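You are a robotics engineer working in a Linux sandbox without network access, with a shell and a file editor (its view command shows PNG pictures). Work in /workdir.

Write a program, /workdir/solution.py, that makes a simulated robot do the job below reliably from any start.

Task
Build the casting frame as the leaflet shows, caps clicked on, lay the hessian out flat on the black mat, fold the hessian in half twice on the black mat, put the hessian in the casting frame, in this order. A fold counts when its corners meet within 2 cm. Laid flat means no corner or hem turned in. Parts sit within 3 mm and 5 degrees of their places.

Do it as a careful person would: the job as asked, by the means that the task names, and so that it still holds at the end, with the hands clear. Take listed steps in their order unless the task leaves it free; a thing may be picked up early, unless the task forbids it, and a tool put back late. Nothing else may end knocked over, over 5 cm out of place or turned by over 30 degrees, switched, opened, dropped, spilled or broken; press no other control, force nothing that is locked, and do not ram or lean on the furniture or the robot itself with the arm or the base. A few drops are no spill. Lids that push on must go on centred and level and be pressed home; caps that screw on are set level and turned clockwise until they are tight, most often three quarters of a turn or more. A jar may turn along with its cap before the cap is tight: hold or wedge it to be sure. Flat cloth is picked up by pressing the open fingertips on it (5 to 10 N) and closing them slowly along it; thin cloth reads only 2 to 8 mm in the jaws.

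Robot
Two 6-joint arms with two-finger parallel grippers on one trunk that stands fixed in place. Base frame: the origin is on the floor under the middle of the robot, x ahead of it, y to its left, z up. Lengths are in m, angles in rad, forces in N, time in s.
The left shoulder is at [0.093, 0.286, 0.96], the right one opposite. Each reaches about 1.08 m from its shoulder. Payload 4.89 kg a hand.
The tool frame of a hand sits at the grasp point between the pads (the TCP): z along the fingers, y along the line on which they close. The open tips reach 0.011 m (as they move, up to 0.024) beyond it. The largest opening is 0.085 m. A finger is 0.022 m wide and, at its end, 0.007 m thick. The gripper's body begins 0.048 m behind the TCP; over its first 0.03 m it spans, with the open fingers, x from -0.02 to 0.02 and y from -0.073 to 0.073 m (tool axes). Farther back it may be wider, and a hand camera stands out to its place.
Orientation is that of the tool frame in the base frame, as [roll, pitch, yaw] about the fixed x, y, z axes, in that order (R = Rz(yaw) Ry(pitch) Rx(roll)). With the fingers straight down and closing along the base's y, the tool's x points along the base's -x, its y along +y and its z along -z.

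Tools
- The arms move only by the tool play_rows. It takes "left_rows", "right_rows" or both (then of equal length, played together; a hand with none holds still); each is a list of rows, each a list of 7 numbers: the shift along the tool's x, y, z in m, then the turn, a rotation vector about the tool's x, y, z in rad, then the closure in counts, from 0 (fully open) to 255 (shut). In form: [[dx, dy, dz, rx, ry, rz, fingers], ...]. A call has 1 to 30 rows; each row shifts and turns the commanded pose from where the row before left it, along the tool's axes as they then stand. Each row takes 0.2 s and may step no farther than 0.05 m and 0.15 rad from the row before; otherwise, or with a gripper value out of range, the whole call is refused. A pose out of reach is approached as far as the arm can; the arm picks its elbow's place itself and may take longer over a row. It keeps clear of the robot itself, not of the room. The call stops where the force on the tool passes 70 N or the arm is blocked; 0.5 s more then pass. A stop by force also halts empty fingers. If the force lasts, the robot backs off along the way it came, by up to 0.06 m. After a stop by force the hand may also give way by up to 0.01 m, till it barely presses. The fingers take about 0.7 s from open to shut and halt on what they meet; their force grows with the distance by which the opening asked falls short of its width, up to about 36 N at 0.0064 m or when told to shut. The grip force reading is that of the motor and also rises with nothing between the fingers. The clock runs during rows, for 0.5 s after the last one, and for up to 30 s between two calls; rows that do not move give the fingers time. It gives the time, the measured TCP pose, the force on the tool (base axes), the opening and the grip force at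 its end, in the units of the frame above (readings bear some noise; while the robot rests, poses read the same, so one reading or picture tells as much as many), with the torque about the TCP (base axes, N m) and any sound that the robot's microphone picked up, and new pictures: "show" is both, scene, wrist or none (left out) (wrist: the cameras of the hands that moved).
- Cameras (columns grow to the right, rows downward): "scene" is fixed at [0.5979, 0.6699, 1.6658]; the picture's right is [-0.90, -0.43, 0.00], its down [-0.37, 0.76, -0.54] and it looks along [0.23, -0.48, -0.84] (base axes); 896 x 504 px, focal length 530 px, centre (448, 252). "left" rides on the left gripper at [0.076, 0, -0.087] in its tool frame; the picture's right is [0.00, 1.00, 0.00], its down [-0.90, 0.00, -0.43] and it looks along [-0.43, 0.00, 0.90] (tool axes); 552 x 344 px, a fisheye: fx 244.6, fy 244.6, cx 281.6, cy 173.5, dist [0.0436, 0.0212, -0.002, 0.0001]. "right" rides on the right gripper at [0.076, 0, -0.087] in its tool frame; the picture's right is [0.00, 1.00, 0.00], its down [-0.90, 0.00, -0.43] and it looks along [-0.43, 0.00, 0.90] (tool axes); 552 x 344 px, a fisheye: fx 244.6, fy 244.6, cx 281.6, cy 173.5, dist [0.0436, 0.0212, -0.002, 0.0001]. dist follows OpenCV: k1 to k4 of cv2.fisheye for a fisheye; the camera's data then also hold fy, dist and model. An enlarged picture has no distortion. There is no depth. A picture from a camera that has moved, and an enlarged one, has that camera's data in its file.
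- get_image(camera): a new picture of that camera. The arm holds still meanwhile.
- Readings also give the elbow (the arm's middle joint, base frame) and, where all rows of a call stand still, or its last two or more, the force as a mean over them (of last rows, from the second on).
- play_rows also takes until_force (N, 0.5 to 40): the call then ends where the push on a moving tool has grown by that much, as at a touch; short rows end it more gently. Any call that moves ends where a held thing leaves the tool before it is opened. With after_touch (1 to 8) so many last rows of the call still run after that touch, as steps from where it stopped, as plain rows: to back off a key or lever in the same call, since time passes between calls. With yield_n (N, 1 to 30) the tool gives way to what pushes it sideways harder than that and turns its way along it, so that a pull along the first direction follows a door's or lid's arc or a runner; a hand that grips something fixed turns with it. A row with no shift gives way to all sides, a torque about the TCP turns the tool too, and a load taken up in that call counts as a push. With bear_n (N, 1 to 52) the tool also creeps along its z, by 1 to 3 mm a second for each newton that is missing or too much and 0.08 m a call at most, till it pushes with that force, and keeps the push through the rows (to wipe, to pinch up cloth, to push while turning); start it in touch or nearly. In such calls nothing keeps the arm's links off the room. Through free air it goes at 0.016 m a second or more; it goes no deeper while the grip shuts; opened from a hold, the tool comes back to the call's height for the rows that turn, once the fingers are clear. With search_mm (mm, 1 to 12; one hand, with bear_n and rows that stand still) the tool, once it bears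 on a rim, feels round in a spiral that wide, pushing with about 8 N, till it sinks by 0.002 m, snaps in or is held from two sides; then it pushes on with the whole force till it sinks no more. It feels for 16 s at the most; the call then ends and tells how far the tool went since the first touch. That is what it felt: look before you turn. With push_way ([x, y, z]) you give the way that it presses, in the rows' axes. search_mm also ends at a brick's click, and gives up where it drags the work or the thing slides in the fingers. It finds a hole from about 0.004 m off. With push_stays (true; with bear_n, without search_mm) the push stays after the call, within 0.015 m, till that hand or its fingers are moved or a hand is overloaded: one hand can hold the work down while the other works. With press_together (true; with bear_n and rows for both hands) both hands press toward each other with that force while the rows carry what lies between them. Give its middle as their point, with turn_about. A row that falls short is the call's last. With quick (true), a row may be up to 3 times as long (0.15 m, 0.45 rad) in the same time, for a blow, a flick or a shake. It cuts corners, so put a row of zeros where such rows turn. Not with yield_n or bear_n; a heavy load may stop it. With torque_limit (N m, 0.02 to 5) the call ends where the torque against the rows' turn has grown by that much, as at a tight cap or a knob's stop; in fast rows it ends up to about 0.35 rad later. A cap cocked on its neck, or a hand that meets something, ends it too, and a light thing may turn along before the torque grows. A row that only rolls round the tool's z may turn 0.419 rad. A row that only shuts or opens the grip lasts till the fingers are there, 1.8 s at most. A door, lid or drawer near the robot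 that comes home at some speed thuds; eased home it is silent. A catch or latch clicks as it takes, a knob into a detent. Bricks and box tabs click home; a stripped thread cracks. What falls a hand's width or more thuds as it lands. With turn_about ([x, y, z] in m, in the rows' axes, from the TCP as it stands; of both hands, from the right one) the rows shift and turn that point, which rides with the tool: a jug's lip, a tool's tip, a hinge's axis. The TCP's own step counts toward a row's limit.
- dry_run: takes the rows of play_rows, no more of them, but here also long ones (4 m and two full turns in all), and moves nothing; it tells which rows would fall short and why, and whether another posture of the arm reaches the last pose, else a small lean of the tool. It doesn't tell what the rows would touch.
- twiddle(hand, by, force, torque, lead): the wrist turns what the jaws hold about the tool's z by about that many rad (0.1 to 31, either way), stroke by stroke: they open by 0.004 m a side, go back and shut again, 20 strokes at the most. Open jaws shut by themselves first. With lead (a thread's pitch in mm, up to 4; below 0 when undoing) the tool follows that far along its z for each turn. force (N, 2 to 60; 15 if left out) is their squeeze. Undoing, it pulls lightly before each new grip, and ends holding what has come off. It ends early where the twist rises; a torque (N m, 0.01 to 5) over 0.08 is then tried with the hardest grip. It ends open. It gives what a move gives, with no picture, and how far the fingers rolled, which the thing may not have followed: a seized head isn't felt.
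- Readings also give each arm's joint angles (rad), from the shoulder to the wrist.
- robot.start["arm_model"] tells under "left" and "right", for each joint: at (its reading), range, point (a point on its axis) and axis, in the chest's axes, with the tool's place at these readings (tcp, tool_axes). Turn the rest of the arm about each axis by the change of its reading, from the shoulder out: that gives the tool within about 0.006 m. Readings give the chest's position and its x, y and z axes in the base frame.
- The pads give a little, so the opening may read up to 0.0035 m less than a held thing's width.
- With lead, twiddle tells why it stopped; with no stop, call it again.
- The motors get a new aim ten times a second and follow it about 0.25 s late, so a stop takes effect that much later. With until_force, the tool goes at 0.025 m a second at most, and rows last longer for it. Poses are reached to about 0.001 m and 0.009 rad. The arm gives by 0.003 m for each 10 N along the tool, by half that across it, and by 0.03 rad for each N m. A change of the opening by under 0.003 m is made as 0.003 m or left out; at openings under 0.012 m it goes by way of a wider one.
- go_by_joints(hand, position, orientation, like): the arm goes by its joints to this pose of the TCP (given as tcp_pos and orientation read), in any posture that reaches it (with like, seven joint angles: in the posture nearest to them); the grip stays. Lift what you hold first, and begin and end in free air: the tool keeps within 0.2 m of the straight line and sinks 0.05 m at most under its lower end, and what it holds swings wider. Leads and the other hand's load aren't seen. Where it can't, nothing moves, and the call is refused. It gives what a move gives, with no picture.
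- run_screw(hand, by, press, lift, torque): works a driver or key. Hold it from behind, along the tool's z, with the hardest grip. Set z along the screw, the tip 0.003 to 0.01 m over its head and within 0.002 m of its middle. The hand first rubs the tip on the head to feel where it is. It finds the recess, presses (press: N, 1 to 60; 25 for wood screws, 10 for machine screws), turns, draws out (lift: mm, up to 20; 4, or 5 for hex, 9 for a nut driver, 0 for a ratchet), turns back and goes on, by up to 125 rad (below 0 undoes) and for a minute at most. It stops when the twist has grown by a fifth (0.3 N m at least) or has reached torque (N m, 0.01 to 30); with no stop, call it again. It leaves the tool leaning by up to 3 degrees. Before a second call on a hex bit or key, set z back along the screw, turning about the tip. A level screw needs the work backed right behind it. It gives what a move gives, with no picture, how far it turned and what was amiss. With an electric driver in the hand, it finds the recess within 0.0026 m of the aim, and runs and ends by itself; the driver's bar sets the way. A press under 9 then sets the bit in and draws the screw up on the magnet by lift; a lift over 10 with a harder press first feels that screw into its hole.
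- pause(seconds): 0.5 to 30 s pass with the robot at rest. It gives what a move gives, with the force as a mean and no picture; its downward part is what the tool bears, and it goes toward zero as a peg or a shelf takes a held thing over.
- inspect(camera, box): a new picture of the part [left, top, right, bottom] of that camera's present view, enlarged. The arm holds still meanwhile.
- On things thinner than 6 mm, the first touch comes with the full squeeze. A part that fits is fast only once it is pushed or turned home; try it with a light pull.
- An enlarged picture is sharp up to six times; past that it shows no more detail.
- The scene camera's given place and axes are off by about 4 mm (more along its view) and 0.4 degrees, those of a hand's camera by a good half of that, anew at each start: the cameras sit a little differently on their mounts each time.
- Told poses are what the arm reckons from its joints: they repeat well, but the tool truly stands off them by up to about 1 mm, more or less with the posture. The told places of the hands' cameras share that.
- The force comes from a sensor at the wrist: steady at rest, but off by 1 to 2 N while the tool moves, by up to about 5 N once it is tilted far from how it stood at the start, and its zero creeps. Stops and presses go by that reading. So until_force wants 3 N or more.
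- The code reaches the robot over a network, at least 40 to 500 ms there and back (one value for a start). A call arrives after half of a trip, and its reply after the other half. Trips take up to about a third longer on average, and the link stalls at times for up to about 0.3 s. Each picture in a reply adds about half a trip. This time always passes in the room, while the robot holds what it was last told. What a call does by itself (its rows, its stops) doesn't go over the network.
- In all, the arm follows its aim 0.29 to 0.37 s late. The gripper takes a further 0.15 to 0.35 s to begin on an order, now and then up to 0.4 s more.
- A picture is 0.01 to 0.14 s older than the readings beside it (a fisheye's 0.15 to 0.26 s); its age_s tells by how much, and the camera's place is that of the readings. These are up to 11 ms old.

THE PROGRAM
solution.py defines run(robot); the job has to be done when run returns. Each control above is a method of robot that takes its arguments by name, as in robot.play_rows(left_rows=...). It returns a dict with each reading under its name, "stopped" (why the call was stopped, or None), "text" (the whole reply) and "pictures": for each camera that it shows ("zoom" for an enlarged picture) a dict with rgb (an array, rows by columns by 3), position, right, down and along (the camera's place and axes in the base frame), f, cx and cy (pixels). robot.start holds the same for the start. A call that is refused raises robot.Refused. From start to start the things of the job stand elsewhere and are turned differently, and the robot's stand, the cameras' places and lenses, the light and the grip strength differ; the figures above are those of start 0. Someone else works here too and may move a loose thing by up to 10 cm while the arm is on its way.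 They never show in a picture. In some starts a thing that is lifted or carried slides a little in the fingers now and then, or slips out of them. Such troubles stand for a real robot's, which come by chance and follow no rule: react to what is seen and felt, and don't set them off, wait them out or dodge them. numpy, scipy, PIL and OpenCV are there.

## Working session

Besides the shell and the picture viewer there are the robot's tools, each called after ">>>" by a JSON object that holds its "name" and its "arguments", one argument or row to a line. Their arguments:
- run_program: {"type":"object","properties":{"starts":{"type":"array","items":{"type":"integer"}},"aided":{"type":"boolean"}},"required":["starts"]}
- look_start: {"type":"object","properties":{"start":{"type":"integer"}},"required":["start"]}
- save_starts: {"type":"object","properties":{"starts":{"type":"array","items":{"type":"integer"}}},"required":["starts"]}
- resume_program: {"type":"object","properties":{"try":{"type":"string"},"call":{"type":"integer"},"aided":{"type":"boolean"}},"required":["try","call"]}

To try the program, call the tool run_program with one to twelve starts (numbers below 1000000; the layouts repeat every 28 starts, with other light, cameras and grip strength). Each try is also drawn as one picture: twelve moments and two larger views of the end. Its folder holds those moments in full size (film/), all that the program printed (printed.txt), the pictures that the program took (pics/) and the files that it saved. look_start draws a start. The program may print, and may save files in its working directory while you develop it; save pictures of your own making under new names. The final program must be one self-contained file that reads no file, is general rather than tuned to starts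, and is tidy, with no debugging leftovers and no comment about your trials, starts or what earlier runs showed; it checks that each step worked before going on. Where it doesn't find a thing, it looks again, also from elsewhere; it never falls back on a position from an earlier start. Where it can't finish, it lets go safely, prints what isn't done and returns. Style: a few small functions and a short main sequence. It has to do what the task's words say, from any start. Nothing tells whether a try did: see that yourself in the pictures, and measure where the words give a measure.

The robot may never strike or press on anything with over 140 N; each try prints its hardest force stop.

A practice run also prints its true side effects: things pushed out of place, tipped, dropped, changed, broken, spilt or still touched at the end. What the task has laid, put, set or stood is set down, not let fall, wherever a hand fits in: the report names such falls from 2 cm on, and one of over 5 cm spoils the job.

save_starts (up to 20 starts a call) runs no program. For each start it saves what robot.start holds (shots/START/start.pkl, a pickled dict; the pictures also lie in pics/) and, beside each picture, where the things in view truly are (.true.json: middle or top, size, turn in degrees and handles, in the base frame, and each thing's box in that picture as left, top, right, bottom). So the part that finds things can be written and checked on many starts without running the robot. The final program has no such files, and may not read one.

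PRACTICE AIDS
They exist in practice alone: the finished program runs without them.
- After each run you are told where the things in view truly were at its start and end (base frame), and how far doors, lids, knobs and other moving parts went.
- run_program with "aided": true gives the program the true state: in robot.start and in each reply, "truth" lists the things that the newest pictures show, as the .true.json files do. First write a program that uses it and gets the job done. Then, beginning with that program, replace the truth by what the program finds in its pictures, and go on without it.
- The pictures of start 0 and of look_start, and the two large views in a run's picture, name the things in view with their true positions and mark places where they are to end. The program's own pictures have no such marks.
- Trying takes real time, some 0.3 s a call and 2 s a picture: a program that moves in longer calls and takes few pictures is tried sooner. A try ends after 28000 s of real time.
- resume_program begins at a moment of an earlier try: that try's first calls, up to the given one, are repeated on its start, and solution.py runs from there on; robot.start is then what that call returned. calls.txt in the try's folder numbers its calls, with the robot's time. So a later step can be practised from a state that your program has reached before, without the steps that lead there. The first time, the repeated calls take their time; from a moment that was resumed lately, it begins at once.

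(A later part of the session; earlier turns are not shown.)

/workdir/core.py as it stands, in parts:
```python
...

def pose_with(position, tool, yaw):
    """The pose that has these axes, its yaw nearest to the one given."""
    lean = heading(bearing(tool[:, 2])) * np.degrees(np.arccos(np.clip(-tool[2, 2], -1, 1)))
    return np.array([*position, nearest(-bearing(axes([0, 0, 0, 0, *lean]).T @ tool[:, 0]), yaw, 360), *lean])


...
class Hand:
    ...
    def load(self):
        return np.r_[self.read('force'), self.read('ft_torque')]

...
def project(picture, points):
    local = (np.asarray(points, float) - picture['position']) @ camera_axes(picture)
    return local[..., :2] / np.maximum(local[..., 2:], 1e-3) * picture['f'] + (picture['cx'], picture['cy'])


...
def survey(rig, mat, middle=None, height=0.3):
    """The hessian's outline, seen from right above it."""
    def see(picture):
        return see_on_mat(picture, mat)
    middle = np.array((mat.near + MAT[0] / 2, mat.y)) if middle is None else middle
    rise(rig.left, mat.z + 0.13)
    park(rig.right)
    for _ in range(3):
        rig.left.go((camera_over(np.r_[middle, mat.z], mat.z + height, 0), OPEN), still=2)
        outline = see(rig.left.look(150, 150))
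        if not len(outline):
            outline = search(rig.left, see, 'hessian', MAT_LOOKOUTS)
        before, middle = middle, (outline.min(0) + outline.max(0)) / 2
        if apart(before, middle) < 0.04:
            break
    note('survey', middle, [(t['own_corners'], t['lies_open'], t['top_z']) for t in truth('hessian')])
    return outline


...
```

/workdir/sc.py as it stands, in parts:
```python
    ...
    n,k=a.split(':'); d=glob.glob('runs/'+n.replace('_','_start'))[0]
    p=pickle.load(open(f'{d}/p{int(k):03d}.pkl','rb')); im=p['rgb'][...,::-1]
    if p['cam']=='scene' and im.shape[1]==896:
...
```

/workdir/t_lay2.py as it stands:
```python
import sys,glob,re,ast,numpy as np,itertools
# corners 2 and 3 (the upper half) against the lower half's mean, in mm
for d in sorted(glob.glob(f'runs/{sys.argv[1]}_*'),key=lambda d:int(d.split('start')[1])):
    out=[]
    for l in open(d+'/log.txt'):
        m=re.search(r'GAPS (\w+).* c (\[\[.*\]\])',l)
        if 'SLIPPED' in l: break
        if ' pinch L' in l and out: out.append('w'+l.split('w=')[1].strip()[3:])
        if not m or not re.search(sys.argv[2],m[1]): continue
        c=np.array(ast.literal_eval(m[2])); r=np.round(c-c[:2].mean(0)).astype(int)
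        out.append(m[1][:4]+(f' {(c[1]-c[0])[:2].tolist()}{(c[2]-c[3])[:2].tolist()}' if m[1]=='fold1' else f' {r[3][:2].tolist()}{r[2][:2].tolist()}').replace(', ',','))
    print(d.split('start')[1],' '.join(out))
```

```bash
cd /workdir; python3 t_st.py 093 'fold2|released|frame'; python3 t_lay2.py 093 'fold2|dragged|frame'; for d in runs/093*; do echo $d $(grep -cE "LOST" $d/log.txt) $(grep -cE "handover L" $d/log.txt) $(grep -c "CAP FAILED" $d/log.txt) $(grep " bare " $d/log.txt | cut -c1-30); done
```

```text
98 lay(35) flat(100,z1,d-3) f1(2,2) x-5 x-2 fold[13:-2,1,10] rele[18:-10,2,14] x2 fram[11:3,2,9]
100 lay(35) flat(100,z5,d-2) f1(2,9) x-1 fold[14:0,-2,10] rele[32:-10,-12,9] x-2 fram[27:2,-12,12]
101 lay(35) flat(100,z1,d-4) f1(3,4) x1 fold[12:6,0,8] rele[19:-12,-2,12] x-4 fram[12:2,1,8]
104 lay(35) flat(100,z3,d-4) f1(2,10) x2 fold[14:4,-3,11] rele[15:-2,-3,12] x-1 SLIP@527/p71
108 lay(35) flat(100,z1,d-3) f1(3,4) x-1 fold[11:4,2,9] rele[16:-10,0,11] x-6 x-2 fram[12:2,5,8]
109 lay(35) flat(100,z4,d-7) f1(2,8) x-5 fold[13:2,-2,10] rele[31:-18,-9,5] x-5 x-2 SLIP@456/p46
110 lay(35) flat(100,z3,d-3) f1(3,6) x2 fold[12:6,0,8] rele[18:-9,1,12] x0 fram[12:2,2,10]
111 lay(35) flat(100,z1,d-4) f1(2,7) x1 fold[16:11,-2,10] rele[21:-8,4,15] x-6 x-3 fram[16:6,8,9]
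98 fold [-1,0][-4,2] w04 drag [-6,2][-6,0] fram [3,4][3,0]
100 fold [2,-1][-2,-4] w069 drag [-2,-2][-18,-22] fram [6,-2][-2,-22]
101 fold [6,0][6,-2] w04 drag [-10,-2][-11,-3] fram [2,2][3,0]
104 fold [5,-3][4,-3] w036 drag [-1,-2][-2,-2]
108 fold [6,4][2,0] w044 drag [-9,3][-7,-1] fram [2,6][4,4]
109 fold [4,0][-1,-4] w04 drag [-10,5][-22,-21]
110 fold [6,0][4,0] w035 w047 drag [-7,2][-7,0] fram [2,3][3,0]
111 fold [13,-2][9,-2] w035 w049 drag [-5,5][-6,3] fram [6,10][6,7]
runs/093_start100 0 0 1 [397 p36 581s] bare 0
runs/093_start101 0 0 0 [358 p36 506s] bare 0
runs/093_start104 0 1 0 [406 p53 556s] bare 0
runs/093_start108 0 0 0 [363 p41 448s] bare 0
runs/093_start109 0 0 0 [332 p31 382s] bare 0
runs/093_start110 0 0 1 [448 p55 580s] bare 0
runs/093_start111 0 0 0 [349 p33 408s] bare 0
runs/093_start98 1 1 1 [459 p50 591s] bare 0
```

```bash
cd /workdir; for s in 100 109 104; do grep -E "GAPS (flat|fold1|fold2|pinched|dragged|released|gripped|frame)|faces|SLIPPED" runs/093_start$s/log.txt | sed -E 's/[0-9]{2}:[0-9]+ //g; s/T\[[^]]*\]//g; s/ [0-9]+s\]/]/; s/, /,/g' | cut -c1-150; done; grep -E "oblong" runs/093_start104/log.txt | tail -2;  grep -E "\*" runs/093_start109/log.txt | tail -3 | cut -c1-250; grep -h -B3 "CAP FAILED" runs/093_start{100,110}/log.txt | cut -c1-140
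```

```text
[444 p41] GAPS flat  c [[907,107,743],[914,-150,743],[639,-155,747],[630,97,744]] 1.0000 0.7480
[462 p42] GAPS fold1 c [[846,24,745],[846,23,743],[578,28,728],[571,28,734]] 0.5300 0.7510
[465 p42] faces L[0.5637 0.0217 0.7531][-98.3  67.  -15.7] F[-1.1,-0.7,3.4]  w=0.0027 R[ 0.5627 -0.0831  0.7535][98.1 66.8 15.5] F[-1.0,-1.1,1.0]  w=0
[480 p44] GAPS fold2 c [[842,25,744],[843,23,743],[841,20,757],[845,23,749]] 0.2600 0.7660
[490 p46] GAPS pinched c [[843,26,745],[843,23,743],[840,22,756],[845,24,748]] 0.2300 0.7700
[492 p47] GAPS dragged c [[582,-19,741],[585,-20,740],[566,-42,754],[581,-22,747]] 0.2400 0.7680
[497 p48] GAPS released c [[582,-20,741],[585,-20,740],[565,-42,752],[581,-22,747]] 0.2700 0.7630
[507 p50] faces L[ 0.5598 -0.0782  0.746 ][-97.9  84.3 -11.7] F[-1.5,-1.2,1.4]  w=0.0045
[508 p51] GAPS gripped c [[580,-20,741],[582,-21,740],[563,-43,754],[579,-22,750]] 0.2700 0.7640
[517 p54] GAPS frame c [[707,373,764],[708,372,762],[705,350,778],[714,370,771]] 0.2800 0.7820
[379 p36] GAPS flat  c [[908,85,743],[914,-173,743],[637,-172,746],[631,82,743]] 1.0000 0.7480
[397 p37] GAPS fold1 c [[844,25,745],[844,25,743],[572,20,729],[569,27,732]] 0.5200 0.7520
[400 p37] faces L[0.5621 0.0178 0.7536][-98.1  66.8 -15.5] F[0.8,0.4,5.1]  w=0.0023 R[ 0.5614 -0.0861  0.7534][98.4 67.2 15.6] F[0.4,0.3,4.8]  w=0.002
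[415 p39] GAPS fold2 c [[837,25,745],[839,26,743],[837,21,755],[842,26,754]] 0.2500 0.7570
[426 p41] GAPS pinched c [[837,26,745],[839,26,743],[819,40,753],[842,26,755]] 0.2500 0.7780
[428 p42] GAPS dragged c [[567,-23,722],[568,-23,720],[546,-44,726],[558,-18,736]] 0.2600 0.7770
[433 p43] GAPS released c [[574,-22,717],[575,-22,715],[552,-43,712],[560,-19,730]] 0.2700 0.7610
[449 p46] faces L[ 0.5591 -0.0786  0.7451][-90.4  85.1  -0.6] F[-0.2,0.6,1.7]  w=0.0135
[454 p46] faces L[ 0.5554 -0.0775  0.7454][-90.6  85.1  -0.9] F[-0.3,0.4,1.4]  w=0.0119
[456 p46] SLIPPED ile "/workdir/core.py",line 1385,in fold_into_frame    return put_in_frame(rig,mat,slide_to_edge(rig,mat,packet),frame)  File "/work
[453 p58] GAPS flat  c [[911,82,743],[919,-174,743],[643,-179,745],[634,75,743]] 1.0000 0.7490
[471 p59] GAPS fold1 c [[847,23,744],[848,22,743],[575,30,729],[570,27,737]] 0.5300 0.7490
[474 p59] faces L[0.5634 0.0194 0.7516][-97.9  66.9 -15.2] F[0.7,-1.0,0.5]  w=0.0036 R[ 0.563  -0.0851  0.7529][98.2 67.1 15.4] F[-0.4,1.6,0.0]  w=0.0
[490 p61] GAPS fold2 c [[844,25,744],[846,23,743],[849,21,756],[850,21,753]] 0.2500 0.7660
[500 p63] GAPS pinched c [[851,22,745],[847,23,743],[857,19,756],[855,19,753]] 0.2400 0.7840
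[502 p64] GAPS dragged c [[584,-27,741],[586,-26,740],[583,-28,754],[584,-29,752]] 0.2300 0.7870
[507 p65] GAPS released c [[584,-26,741],[586,-25,740],[583,-28,754],[583,-29,752]] 0.2500 0.7690
[517 p67] faces L[ 0.5604 -0.0848  0.746 ][-98.3  84.1 -12.3] F[0.2,-1.2,0.6]  w=0.0044
[518 p68] GAPS gripped c [[582,-27,741],[584,-26,740],[580,-28,751],[581,-28,747]] 0.2600 0.7710
[527 p71] SLIPPED Traceback (most recent call last):  File "/workdir/core.py",line 1385,in fold_into_frame    return put_in_frame(rig,mat,slide_to_edg
[514 p67 919s] oblong [[ 0.5831 -0.0243] [ 0.5626 -0.1601] [ 0.6904 -0.1782] [ 0.7131 -0.0434]] [0.1303 0.137 ] 0.9983 0.0039 0.0031
[527 p71 985s] oblong [[0.7178 0.3731] [0.7401 0.2637] [0.8379 0.2177] [0.8491 0.3718]] [0.1197 0.1331] 0.9888 0.0155 0.0106
[385 p36 554s]    * {'stopped': 'stopped in row 16 (left hand): the held thing left the tool; the commanded pose is now the measured one'}
[423 p40 675s]    * {'stopped': 'stopped in row 10 (left hand): the held thing left the tool; the commanded pose is now the measured one'}
[456 p46 794s] SLIPPED ile "/workdir/core.py", line 1385, in fold_into_frame    return put_in_frame(rig, mat, slide_to_edge(rig, mat, packet), frame)  File "/workdir/core.py", line 1352, in put_in_frame    start = take_by_faces(rig, mat, [hand], near
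[325 p29 477s] gripped L[0.72   0.4995 0.7684][-90.2   0.1   0.1] F[0.4, 0.4, 0.3] T[-0.06, 0.08, 0.02] w=0.0177
[331 p29 485s] cap above L[0.8807 0.3994 0.8406][-90.2   0.1  -0.2] F[-0.2, 0.1, 0.2] T[-0.01, -0.03, -0.02] w=0.0177 [([0.878, 0.212, 0.803
[332 p29 487s] down L[0.879  0.3984 0.8207][-90.2  -0.1  -0.2] F[-3.0, -0.8, 3.5] T[0.03, 0.06, 0.0] w=0.0177 [  0.8799   0.3991   0.8227 -9
[332 p29 487s] CAP FAILED L[0.879  0.3984 0.8207][-90.2  -0.1  -0.2] F[-3.0, -0.8, 3.5] T[0.03, 0.06, 0.0] w=0.0177 ['None']
--
[378 p38 486s] gripped L[0.8196 0.4775 0.7678][-89.5   0.1   0. ] F[0.1, -0.4, 0.7] T[0.06, 0.0, 0.0] w=0.0179
[380 p38 489s]    * {'stopped': 'stopped in row 11 (left hand): the held thing left the tool; the commanded pose is now the measured one'}
[384 p38 492s] cap above L[0.6617 0.2125 0.8392][-89.4  -0.2   0.4] F[0.1, -0.4, 0.4] T[0.07, 0.02, 0.0] w=0.0 [([0.878, 0.212, 0.803], 0), 
[384 p38 492s] CAP FAILED L[0.6617 0.2125 0.8392][-89.4  -0.2   0.4] F[0.1, -0.4, 0.4] T[0.07, 0.02, 0.0] w=0.0 []
```

```bash
cd /workdir; cat > sz.py <<'EOF'
import sys,pickle,cv2,numpy as np,glob
from core import project
# sz.py cols width half run:pic[:corner] ... : crops round the true hessian (or one of its corners), corners marked
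cols,w,half=int(sys.argv[1]),int(sys.argv[2]),float(sys.argv[3]); ims=[]
for a in sys.argv[4:]:
    n,k,*c=a.split(':'); p=pickle.load(open(glob.glob('runs/'+n.replace('_','_start')+'*')[0]+f'/p{int(k):03d}.pkl','rb')); im=np.ascontiguousarray(p['rgb'][...,::-1])
    t=[t for t in p['truth'] if t['name']=='hessian'][0]; P=np.array(t['own_corners'][int(c[0])] if c else t['centre']); u,v=project(p,P)
    r=int(half*p['f']/((P-p['position'])@p['along'])); im=cv2.resize(cv2.getRectSubPix(im,(2*r,2*r),(float(u),float(v))),(w,w),interpolation=cv2.INTER_CUBIC)
    im=np.uint8(np.clip(im*(230/np.percentile(im,99)),0,255))
    for i,q in enumerate(project(p,t['own_corners'])): cv2.circle(im,tuple(np.int32((q-(u,v))*w/2/r+w/2).tolist()),2,((255,0,0),(0,255,0),(0,0,255),(255,255,255))[i],-1)
    cv2.putText(im,a,(4,14),0,0.5,(0,255,255),1); ims.append(im)
while len(ims)%cols: ims.append(ims[0]*0)
cv2.imwrite('v/a.jpg',np.vstack([np.hstack(ims[i:i+cols]) for i in range(0,len(ims),cols)]),[1,88])
EOF
python3 sz.py 5 340 0.11 093_100:41:2 093_100:42:2 093_100:44 093_100:48 093_100:55 093_109:36:2 093_109:37:2 093_109:39 093_109:43 093_109:46 093_104:58:2 093_104:59:2 093_104:61 093_104:65 093_104:71
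```

```text
Traceback (most recent call last):
  File "/workdir/sz.py", line 6, in <module>
    n,k,*c=a.split(':'); p=pickle.load(open(glob.glob('runs/'+n.replace('_','_start')+'*')[0]+f'/p{int(k):03d}.pkl','rb')); im=np.ascontiguousarray(p['rgb'][...,::-1])
                                       ~~~~^^^^^^^^^^^^^^^^^^^^^^^^^^^^^^^^^^^^^^^^^^^^^^^^^^^^^^^^^^^^^^^^^^^^^^^^^^^^^^
FileNotFoundError: [Errno 2] No such file or directory: 'runs/093_start100/p055.pkl'
```

View /workdir/v/a.jpg

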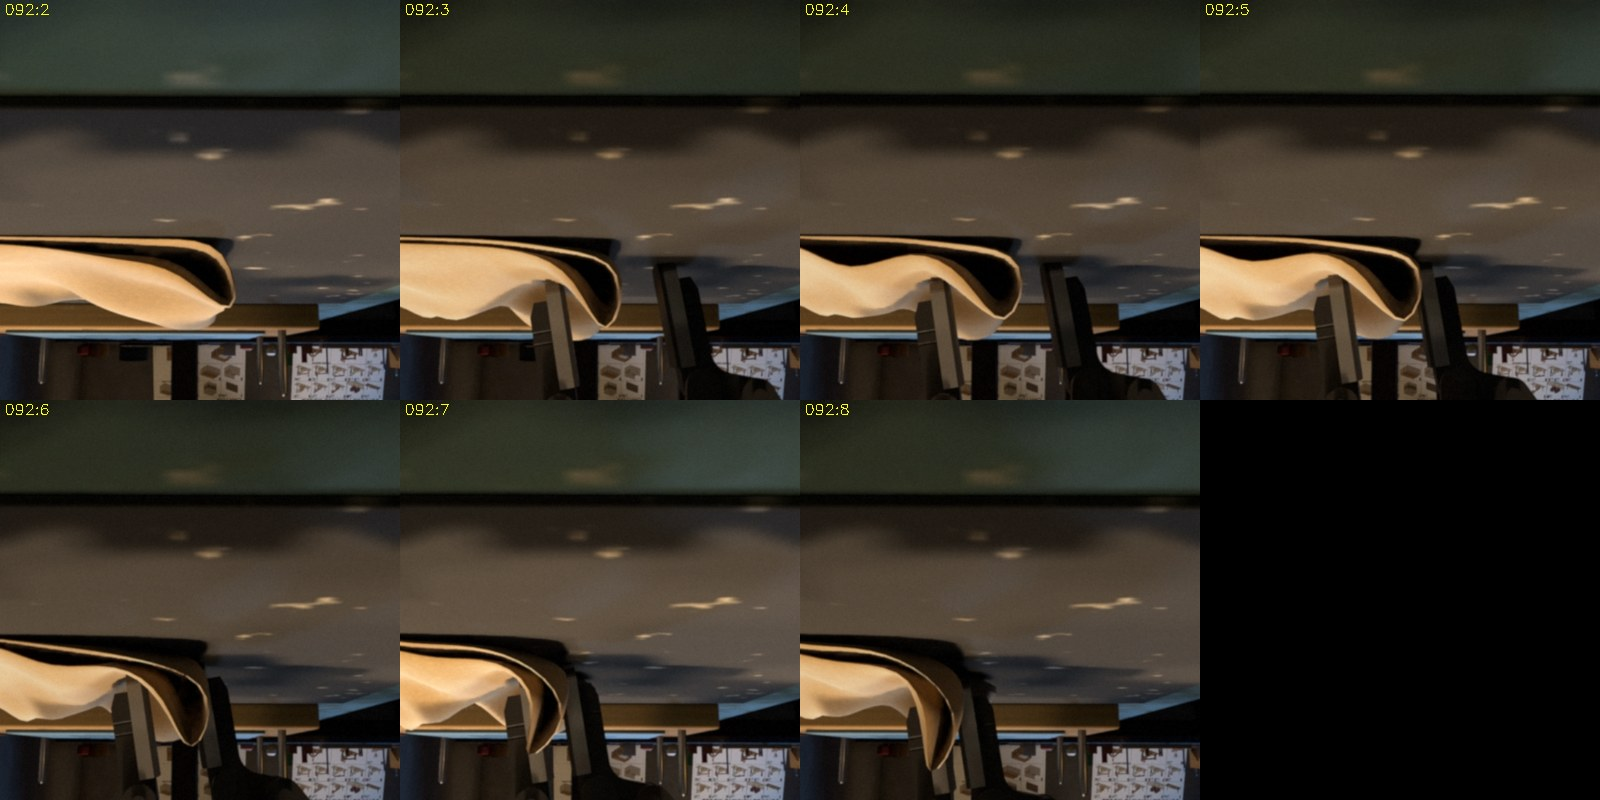

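```bash
cd /workdir; ls; wc -l src/*.py; cat src/a_base.py src/b_see.py
```

```text
__pycache__
core.py
core_old.py
dev.py
drv_cloth.py
drv_frame.py
drv_full.py
drv_mess.py
drv_once.py
ed.py
final.py
kin.py
lay.py
lf.sh
lg.sh
lib.py
log.txt
lp.py
lq.sh
m.py
mk.py
ms.py
ortho.py
outl.py
pics
runs
sc.py
sh.py
shots
sm.py
solution.py
solution_089.py
sp.py
src
src_076
st.py
start0
sv.py
sz.py
t_col.py
t_cor.py
t_ev.py
t_fallen.py
t_lay.py
t_lay2.py
t_len.py
t_mat.py
t_mat2.py
t_moved.py
t_pinch.py
t_seg.py
t_seg2.py
t_st.py
t_stray.py
t_stray2.py
t_stray3.py
tile.py
v
x.py
x_old.py
  250 src/a_base.py
  172 src/b_see.py
  431 src/c_frame.py
   91 src/d_see_cloth.py
  423 src/e_cloth.py
   40 src/f_main.py
 1407 total
"""Builds the casting frame, lays the hessian out, folds it twice and puts it in the frame.

A hand's pose is [x, y, z, yaw, lean_x, lean_y]: the TCP in m, then in degrees the turn about the
vertical and how far the fingertips lean toward +x and +y. The jaws close across the yaw's heading.
"""
import itertools
import re
from collections import namedtuple
from contextlib import suppress

import cv2
import numpy as np
from scipy.ndimage import gaussian_filter1d, minimum_filter1d
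from scipy.optimize import least_squares
from scipy.spatial.transform import Rotation

OPEN = 0.085                    # widest opening of the jaws
TIP = 0.0235                    # how far the nearly shut fingertips reach beyond the TCP
CAMERA = np.array([0.076, 0, -0.087])
UP = np.array([0, 0, 1.0])


class Stuck(Exception):
    """A step of the job could not be done."""


class Unseen(Stuck):
    """A thing was not found from any side."""


class Slipped(Exception):
    """A move with the hessian went wrong; it has to be laid out anew."""


# ---------------------------------------------------------------- geometry

def unit(vector):
    return np.asarray(vector, float) / np.linalg.norm(vector)


def heading(degrees):
    return np.array([np.cos(np.radians(degrees)), np.sin(np.radians(degrees))])


def bearing(vector):
    return np.degrees(np.arctan2(vector[1], vector[0]))


def nearest(angle, to, period=180):
    """The angle, give or take whole periods, that lies nearest to another."""
    return to + (angle - to + period / 2) % period - period / 2


def apart(a, b):
    """Level distance between points."""
    return np.linalg.norm(np.asarray(a)[..., :2] - np.asarray(b)[..., :2], axis=-1)


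def spin(yaw):
    return Rotation.from_euler('z', yaw, degrees=True).as_matrix()


def pose(xy, z, yaw=0, lean=(0, 0)):
    return np.array([xy[0], xy[1], z, yaw, *lean], float)


def axes(at):
    """The tool's x, y and z at a pose, as columns."""
    lean = Rotation.from_rotvec([at[5], -at[4], 0], degrees=True).as_matrix()
    return lean @ spin(at[3]) @ np.diag([-1.0, 1, -1])


def pose_with(position, tool, yaw):
    """The pose that has these axes, its yaw nearest to the one given."""
    lean = heading(bearing(tool[:, 2])) * np.degrees(np.arccos(np.clip(-tool[2, 2], -1, 1)))
    return np.array([*position, nearest(-bearing(axes([0, 0, 0, 0, *lean]).T @ tool[:, 0]), yaw, 360), *lean])


def shifted(at, by):
    at = np.array(at, float)
    at[:len(by)] += by
    return at


def backed(at, distance):
    return shifted(at, -distance * axes(at)[:, 2])


# ---------------------------------------------------------------- arms

class Hand:
    def __init__(self, rig, name):
        self.rig, self.name = rig, name
        self.side = 1 if name == 'left' else -1
        self.root = np.array([0.06, 0.42 * self.side, 0.96])
        self.opening = self.width if self.read('gripper_force') < 5 else 0.0
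        self.mount_error, self.cast = np.zeros(6), np.zeros(3)

    def read(self, name):
        return self.rig.state[f'{self.name}_{name}']

    @property
    def width(self):
        return self.read('grip_width')

    @property
    def load(self):
        return np.r_[self.read('force'), self.read('ft_torque')]

    @property
    def pose(self):
        tool = Rotation.from_euler('xyz', self.read('orientation')).as_matrix()
        joints = np.degrees(self.read('joint angles'))
        return pose_with(self.read('tcp_pos'), tool, (joints[6] - joints[0]) * self.side)

    def holds(self, width):
        return self.opening < 0.003 and abs(self.width - width) < 0.004

    def slack(self, at):
        """How much farther the arm could stretch at a pose."""
        fingers = axes(at)[:, 2]
        wrist = at[:3] - 0.242 * fingers - self.root
        swing = bearing(wrist) + self.side * np.degrees(np.arcsin(0.134 / np.hypot(*wrist[:2])))
        forearm = wrist - 0.1 * unit(np.cross(fingers, [*heading(swing + 90), 0]))
        return 0.817 - np.hypot(forearm[:2] @ heading(swing), forearm[2])

    def reachable(self, at, margin=0.008):
        """The pose, leaning outward as far as the arm needs."""
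        at = np.array(at, float)
        while self.slack(at) < margin and np.hypot(*at[4:]) < 65:
            at[4:] += 0.5 * unit((at[:3] - self.root)[:2])
        return at

    def go(self, *goals, **options):
        return self.rig.move(*[{self: goal} for goal in goals], **options)

    def shift(self, *by, **options):
        return self.go(shifted(self.pose, by), **options)

    def settle(self, at):
        """Goes to a pose and takes out what is left of the arm's error."""
        for _ in range(4):
            self.go(at, still=1)
            error = np.abs(self.pose - at)
            if error[:3].max() < 0.0003 and error[3:].max() < 0.12:
                break

    def feel(self, to, force=4):
        """Moves gently toward a pose; tells whether something was met on the way."""
        return not self.go(to, step=0.005, until_force=force)

    def grip(self, opening, **options):
        self.go((None, opening), still=2, **options)

    def look(self, half=160, row=160):
        """An undistorted picture from the hand's camera."""
        box = [281 - half, row - half, 281 + half, row + half]
        picture = self.rig.robot.inspect(camera=self.name, box=box)['pictures']['zoom']
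        return {**remounted(picture, self.mount_error), 'cast': self.cast}


class Rig:
    def __init__(self, robot):
        self.robot, self.state, self.sounds = robot, robot.start, []
        self.left, self.right = Hand(self, 'left'), Hand(self, 'right')

    def move(self, *legs, step=0.04, turn=7.5, jaw=1.0, still=0, **options):
        """Plays legs, each {hand: pose or (pose, opening)}; tells whether they ran to their end."""
        ways = {hand: [np.r_[hand.pose, hand.opening]] for leg in legs for hand in leg}
        for leg in legs:
            changes = {}
            for hand, way in ways.items():
                at, opening = leg[hand] if isinstance(leg.get(hand), tuple) else (leg.get(hand), None)
                goal = np.r_[way[-1][:6] if at is None else hand.reachable(at),
                             way[-1][6] if opening is None else opening]
                changes[hand] = goal - way[-1]
            count = int(np.ceil(max(max(np.linalg.norm(d[:3]) / step, np.linalg.norm(d[3:6]) / turn,
                                        abs(d[6]) / jaw, 1e-3) for d in changes.values())))
            for hand, way in ways.items():
                between = [way[-1] + changes[hand] * (i + 1) / count for i in range(count)]
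                way += [np.r_[hand.reachable(at[:6], 0.004), at[6]] for at in between]
        for way in ways.values():
            way += [way[-1]] * still
        for first in range(0, len(way) - 1, 30):
            parts = {hand: way[first:first + 31] for hand, way in ways.items()}
            self.state = self.robot.play_rows(**{f'{h.name}_rows': rows(part) for h, part in parts.items()}, **options)
            self.sounds += re.findall(r'\w+', str(self.state.get('heard')))
            for hand, part in parts.items():
                hand.opening = part[-1][6]
            if self.state['stopped'] or any('out of reach' in key for key in self.state):
                return False
        return True


def rows(way):
    return [[*map(float, axes(a).T @ (b - a)[:3]),
             *map(float, Rotation.from_matrix(axes(a).T @ axes(b)).as_rotvec()),
             int(np.clip(round((0.0853 - b[6]) / 0.000334), 0, 255))] for a, b in zip(way, way[1:])]


# ---------------------------------------------------------------- pictures

def camera_axes(picture):
    return np.array([picture['right'], picture['down'], picture['along']]).T


def remounted(picture, error):
    """The picture with its camera shifted and turned by the error of its mount."""
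    frame = camera_axes(picture)
    right, down, along = (frame @ Rotation.from_rotvec(error[3:]).as_matrix()).T
    return {**picture, 'position': picture['position'] + frame @ error[:3], 'right': right, 'down': down, 'along': along}


def project(picture, points):
    local = (np.asarray(points, float) - picture['position']) @ camera_axes(picture)
    return local[..., :2] / np.maximum(local[..., 2:], 1e-3) * picture['f'] + (picture['cx'], picture['cy'])


def on_plane(picture, pixels, z):
    """Where the pixels' rays meet a level plane."""
    flat = (np.asarray(pixels, float) - (picture['cx'], picture['cy'])) / picture['f']
    rays = np.concatenate([flat, np.ones_like(flat[..., :1])], -1) @ camera_axes(picture).T
    return picture['position'] + rays * (z - picture['position'][2]) / rays[..., 2:]


def shades(picture):
    """Per pixel the logarithms of red over green, of blue over green, and of red."""
    red, green, blue = cv2.split(np.log(cv2.GaussianBlur(picture['rgb'].astype(np.float32), (0, 0), 0.9) + 2))
    return np.dstack([red - green, blue - green, red])


def sample(picture, image, points):
    """The image's values at a two-dimensional array of points; NaN outside the picture."""
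    pixels = project(picture, points).astype(np.float32)
    return cv2.remap(image, pixels, None, cv2.INTER_LINEAR, borderValue=(np.nan,) * 4)


def plane_grid(centre, half, z, cell):
    steps = np.arange(-half, half + cell / 2, cell)
    return np.dstack([*np.meshgrid(centre[0] + steps, centre[1] + steps, indexing='ij'), np.full((len(steps),) * 2, z)])


def disc(diameter):
    return cv2.getStructuringElement(cv2.MORPH_ELLIPSE, (diameter, diameter))


def blobs(mask, least=30):
    """The outlines of a mask's patches, largest first."""
    outlines = cv2.findContours(np.uint8(mask), cv2.RETR_EXTERNAL, cv2.CHAIN_APPROX_NONE)[0]
    return [o[:, 0] for o in sorted(outlines, key=cv2.contourArea, reverse=True) if cv2.contourArea(o) > least]


# ---------------------------------------------------------------- finding the frame's parts

# hole: from the middle; tongue: below the top; redness and darkest: against the base's wood; contrast: against the table
Fence = namedtuple('Fence', 'name length hole tongue redness darkest contrast')
LONG = Fence('long fence', 0.248, 0.108, 0.018, (0.13, 0.55), -3, 0.2)
SHORT = Fence('short fence', 0.218, 0.093, 0.0, (-0.36, -0.07), -0.75, 0.4)
THICK, TALL, TONGUE = 0.018, 0.036, 0.026           # a fence's section, and the length of a tongue
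CAP = 0.018                                         # a cap's width and height
INLAY = np.array([0.097, 0.082])                    # half the size of the blue inlay
INLAY_TOP, BASE_TOP, PIN_TOP = 0.019, 0.018, 0.066  # above the table
Frame = namedtuple('Frame', 'centre yaw table wood')    # wood: the shades of the base's rim


def inlay_outline(picture, z):
    """The outline of the blue patch that has the inlay's size, or None."""
    rgb = cv2.GaussianBlur(picture['rgb'].astype(np.float32), (0, 0), 0.9)
    for outline in blobs(rgb[..., 2] > rgb[..., 0], 3000) + blobs(shades(picture)[..., 1] > 0.12, 3000):
        size = sorted(cv2.minAreaRect(np.float32(on_plane(picture, outline, z)[:, :2]))[1], reverse=True)
        if np.abs(size / (2 * INLAY) - 1).max() < 0.2:
            return outline[::max(1, len(outline) // 200)]
    return None


def inlay_guess(picture, outline, z):
    centre, size, yaw = cv2.minAreaRect(np.float32(on_plane(picture, outline, z)[:, :2]))
    return np.array([*centre, z, nearest(yaw + 90 * (size[1] > size[0]), 0)])


def fit_inlay(views, guess):
    """From (picture, outline) pairs: the inlay's x, y, z and yaw, the error of the camera's mount, the misfit."""
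    def misfit(p):
        local = [(on_plane(remounted(picture, p[4:]), outline, p[2]) - p[:3]) @ spin(p[3]) for picture, outline in views]
        return 1000 * np.r_[(np.abs(np.vstack(local)[:, :2]) - INLAY).max(1), p[4:7], 0.6 * p[7:]]
    best = least_squares(misfit, np.r_[guess, np.zeros(6)], loss='soft_l1', x_scale=np.r_[[1e-3] * 3, 0.1, [1e-3] * 6])
    return best.x[:4], best.x[4:], np.percentile(np.abs(best.fun), 80) / 1000


def rim_shades(pictures, inlay):
    """The shades of the bare wood round the inlay."""
    rim = [[(side * (INLAY[0] + 0.012), y, 0) for y in np.linspace(-0.06, 0.06, 9)] for side in (1, -1)]
    points = inlay[:3] + np.array(rim) @ spin(inlay[3]).T
    return np.nanmedian([sample(picture, shades(picture), points) for picture in pictures], (0, 1, 2))


def standing_edges(kind, gap):
    """For each edge of a fence's top, points just inside and just outside it; the origin is the top's middle."""
    run, edges = np.linspace(-1, 1, 24), []
    for sign in (1, -1):
        ring = np.array([*heading(172 * run), 0 * run]).T
        edges += [[np.c_[run * (kind.length / 2 - TONGUE), 0 * run + sign * (THICK / 2 + d), 0 * run] for d in (-gap, gap)],
                  [np.c_[0 * run + sign * (kind.length / 2 + d), run * 0.006, 0 * run - kind.tongue] for d in (-gap, gap)],
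                  [ring * (0.0037 - d) + (sign * kind.hole, 0, -kind.tongue) for d in (-gap, gap)]]
    return np.array(edges)


def fallen_edges(kind, gap):
    """The same for a fence on its side, its top toward -y: the sides, the tongues' ends and the shoulders."""
    run, edges = np.linspace(-1, 1, 24), []
    tongues = TALL / 4 if kind.tongue else -TALL / 4
    for sign in (1, -1):
        edges += [[np.c_[run * (kind.length / 2 - TONGUE), 0 * run + sign * (TALL / 2 + d), 0 * run] for d in (-gap, gap)]]
        edges += [[np.c_[0 * run + sign * (end + d), y + run * 0.006, 0 * run] for d in (-gap, gap)]
                  for end, y in ((kind.length / 2, tongues), (kind.length / 2 - TONGUE, -tongues))]
    return np.array(edges)


def edge_steps(picture, image, edges, origins, turns):
    """For fences at several places: the image's mean step from outside to inside across each edge."""
    points = origins[:, None] + edges.reshape(-1, 3) @ turns.swapaxes(1, 2)
    values = sample(picture, image, points).reshape(len(points), *edges.shape)
    return np.nan_to_num(values[:, :, 0] - values[:, :, 1]).mean(2)


def fit_fence(picture, kind, middle, turn, spread, edges=standing_edges):
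    """Lays a fence on the picture's edges, starting from its upper face's middle and its axes.

    Gives the shift (m) and the turn (degrees) in those axes, which spread limits, and the steps in
    colour across the three pairs of edges.
    """
    def steps(moves, gap):
        turns = turn @ Rotation.from_rotvec(moves[:, 3:], degrees=True).as_matrix()
        return edge_steps(picture, image, edges(kind, gap), middle + moves[:, :3] @ turn.T, turns)
    image, random = shades(picture), np.random.default_rng(0)
    pixel = np.linalg.norm(middle - picture['position']) / picture['f']
    trials = random.uniform(-1, 1, (3000, 6)) * spread
    for gap in np.geomspace(0.0025, max(0.0004, 0.8 * pixel), 9):
        elite = trials[np.argsort(-np.sqrt(np.linalg.norm(steps(trials, gap), axis=-1)) @ np.tile([2, 1, 1], 2))[:40]]
        trials = elite[random.integers(20, size=500)] + 0.6 * np.subtract(*elite[random.integers(40, size=(2, 500))])
    best = np.median(elite, 0)
    return best, steps(best[None], 0.002)[0].reshape(2, 3, 3).swapaxes(0, 1)


def fit_level(picture, kind, middle, yaw, spread, edges):
    """x, y and yaw of a level fence whose upper face's middle is near a point, and the steps across its edges."""
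    move, steps = fit_fence(picture, kind, middle, spin(yaw), (*spread[:2], 0, 0, 0, spread[2]), edges)
    return np.array([*(middle + spin(yaw) @ move[:3])[:2], yaw + move[5]]), steps


def strips(mask, grid, length, beyond, beside, least):
    """Middles and yaws of the mask's strips of a length; what goes on beyond or beside one counts against it."""
    def kernel(yaw):
        along, across, _ = np.abs(plane_grid((0, 0), 0.15, 0, grid[1, 0, 0] - grid[0, 0, 0]) @ spin(yaw)).transpose(2, 0, 1)
        parts = ((1, (across < 0.007) & (along < length / 2)),
                 (-beyond, (across < 0.007) & (np.abs(along - length / 2 - 0.016) < 0.009)),
                 (-beside, (np.abs(across - 0.034) < 0.004) & (along < length / 2)))
        return np.float32(sum(weight * part / part.sum() for weight, part in parts))
    yaws = np.arange(-150, 30, 2.0)
    scores = np.array([cv2.filter2D(np.float32(mask), -1, kernel(yaw)) for yaw in yaws])
    while scores.max() > least:
        turn, row, column = np.unravel_index(scores.argmax(), scores.shape)
        note('strip', scores.max(), grid[row, column], yaws[turn]) if beside else 0
        along, across, _ = np.abs((grid - grid[row, column]) @ spin(yaws[turn])).transpose(2, 0, 1)
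        scores[:, (along < 0.15) & (across < 0.017 + beside * 0.02)] = 0
        yield grid[row, column], yaws[turn]


def fence_shades(picture, frame, z):
    """A level grid of points in view, and their redness and light against the base's wood."""
    grid = plane_grid(on_plane(picture, (276, 250), z), 0.42, z, 0.002)
    redness, _, light = cv2.split(np.nan_to_num(sample(picture, shades(picture), grid) - frame.wood, nan=-5))
    return grid, redness, light


def see_fences(picture, kind, frame):
    """x, y and yaw of the fences of a kind that stand on the table."""
    grid, redness, light = fence_shades(picture, frame, frame.table + TALL)
    ridge = cv2.morphologyEx(light, cv2.MORPH_TOPHAT, disc(15)) > kind.contrast
    found = []
    for middle, yaw in strips(ridge & (redness > kind.redness[0]) & (redness < kind.redness[1]), grid, kind.length, 0.25, 0, 0.55):
        fence, steps = fit_level(picture, kind, middle, yaw, (0.022, 0.006, 3), standing_edges)
        sides, ends, holes = steps[..., 2]
        if min(sides.min(), ends.max(), holes.max()) > 0.22:
            found.append(fence)
    return found


def see_strays(picture, kind, frame):
    """x, y and yaw of what has the colour and the length of a kind of fence, however it lies; the likeliest first."""
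    grid, redness, light = fence_shades(picture, frame, frame.table + (THICK + TALL) / 2)
    mask = (redness > kind.redness[0]) * (redness < kind.redness[1]) * np.clip(light - kind.darkest, 0, 1)
    found = []
    for middle, yaw in strips(mask, grid, kind.length - 0.01, 0.6, 0.5, 0.73):
        along, across, _ = np.abs((grid - middle) @ spin(yaw)).transpose(2, 0, 1)
        dx, dy, x, y = cv2.fitLine(np.float32(grid[(mask > 0.7) & (along < 0.085) & (across < 0.028)][:, :2]), cv2.DIST_L2, 0, 0.001, 0.001).ravel()
        found.append(np.array([x, y, nearest(bearing((dx, dy)), yaw)], float))
    return found


def on_its_side(picture, kind, stray, table):
    """x, y and yaw of a stray fence if it lies flat on its side, or None."""
    def plainness(fit):
        sides, ends, shoulders = fit[1][..., 2]
        return min(sides.max(), *ends, *shoulders)
    best = max((fit_level(picture, kind, np.r_[stray[:2], table + THICK], stray[2] + turn, (0.015, 0.015, 5), fallen_edges)
                for turn in (0, 180)), key=plainness)
    note('on its side', best[0], best[1][..., 2].ravel())
    return best[0] if plainness(best) > 0.25 else None


def see_caps(picture, z):
    """The middles of the red caps, taken to lie at a height."""
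    redness = shades(picture)[..., 0]
    found = []
    for outline in blobs(cv2.morphologyEx(np.uint8(redness > 0.72), cv2.MORPH_OPEN, disc(3)), 25):
        pixel, size, _ = cv2.minAreaRect(outline)
        middle = on_plane(picture, pixel, z)
        size = np.array(size) / picture['f'] * ((middle - picture['position']) @ picture['along'])
        if 0.8 * CAP < size.min() and size.max() < 1.9 * CAP and 1 < outline.min() and outline.max() < len(redness) - 2:
            found.append(middle)
    return found
```

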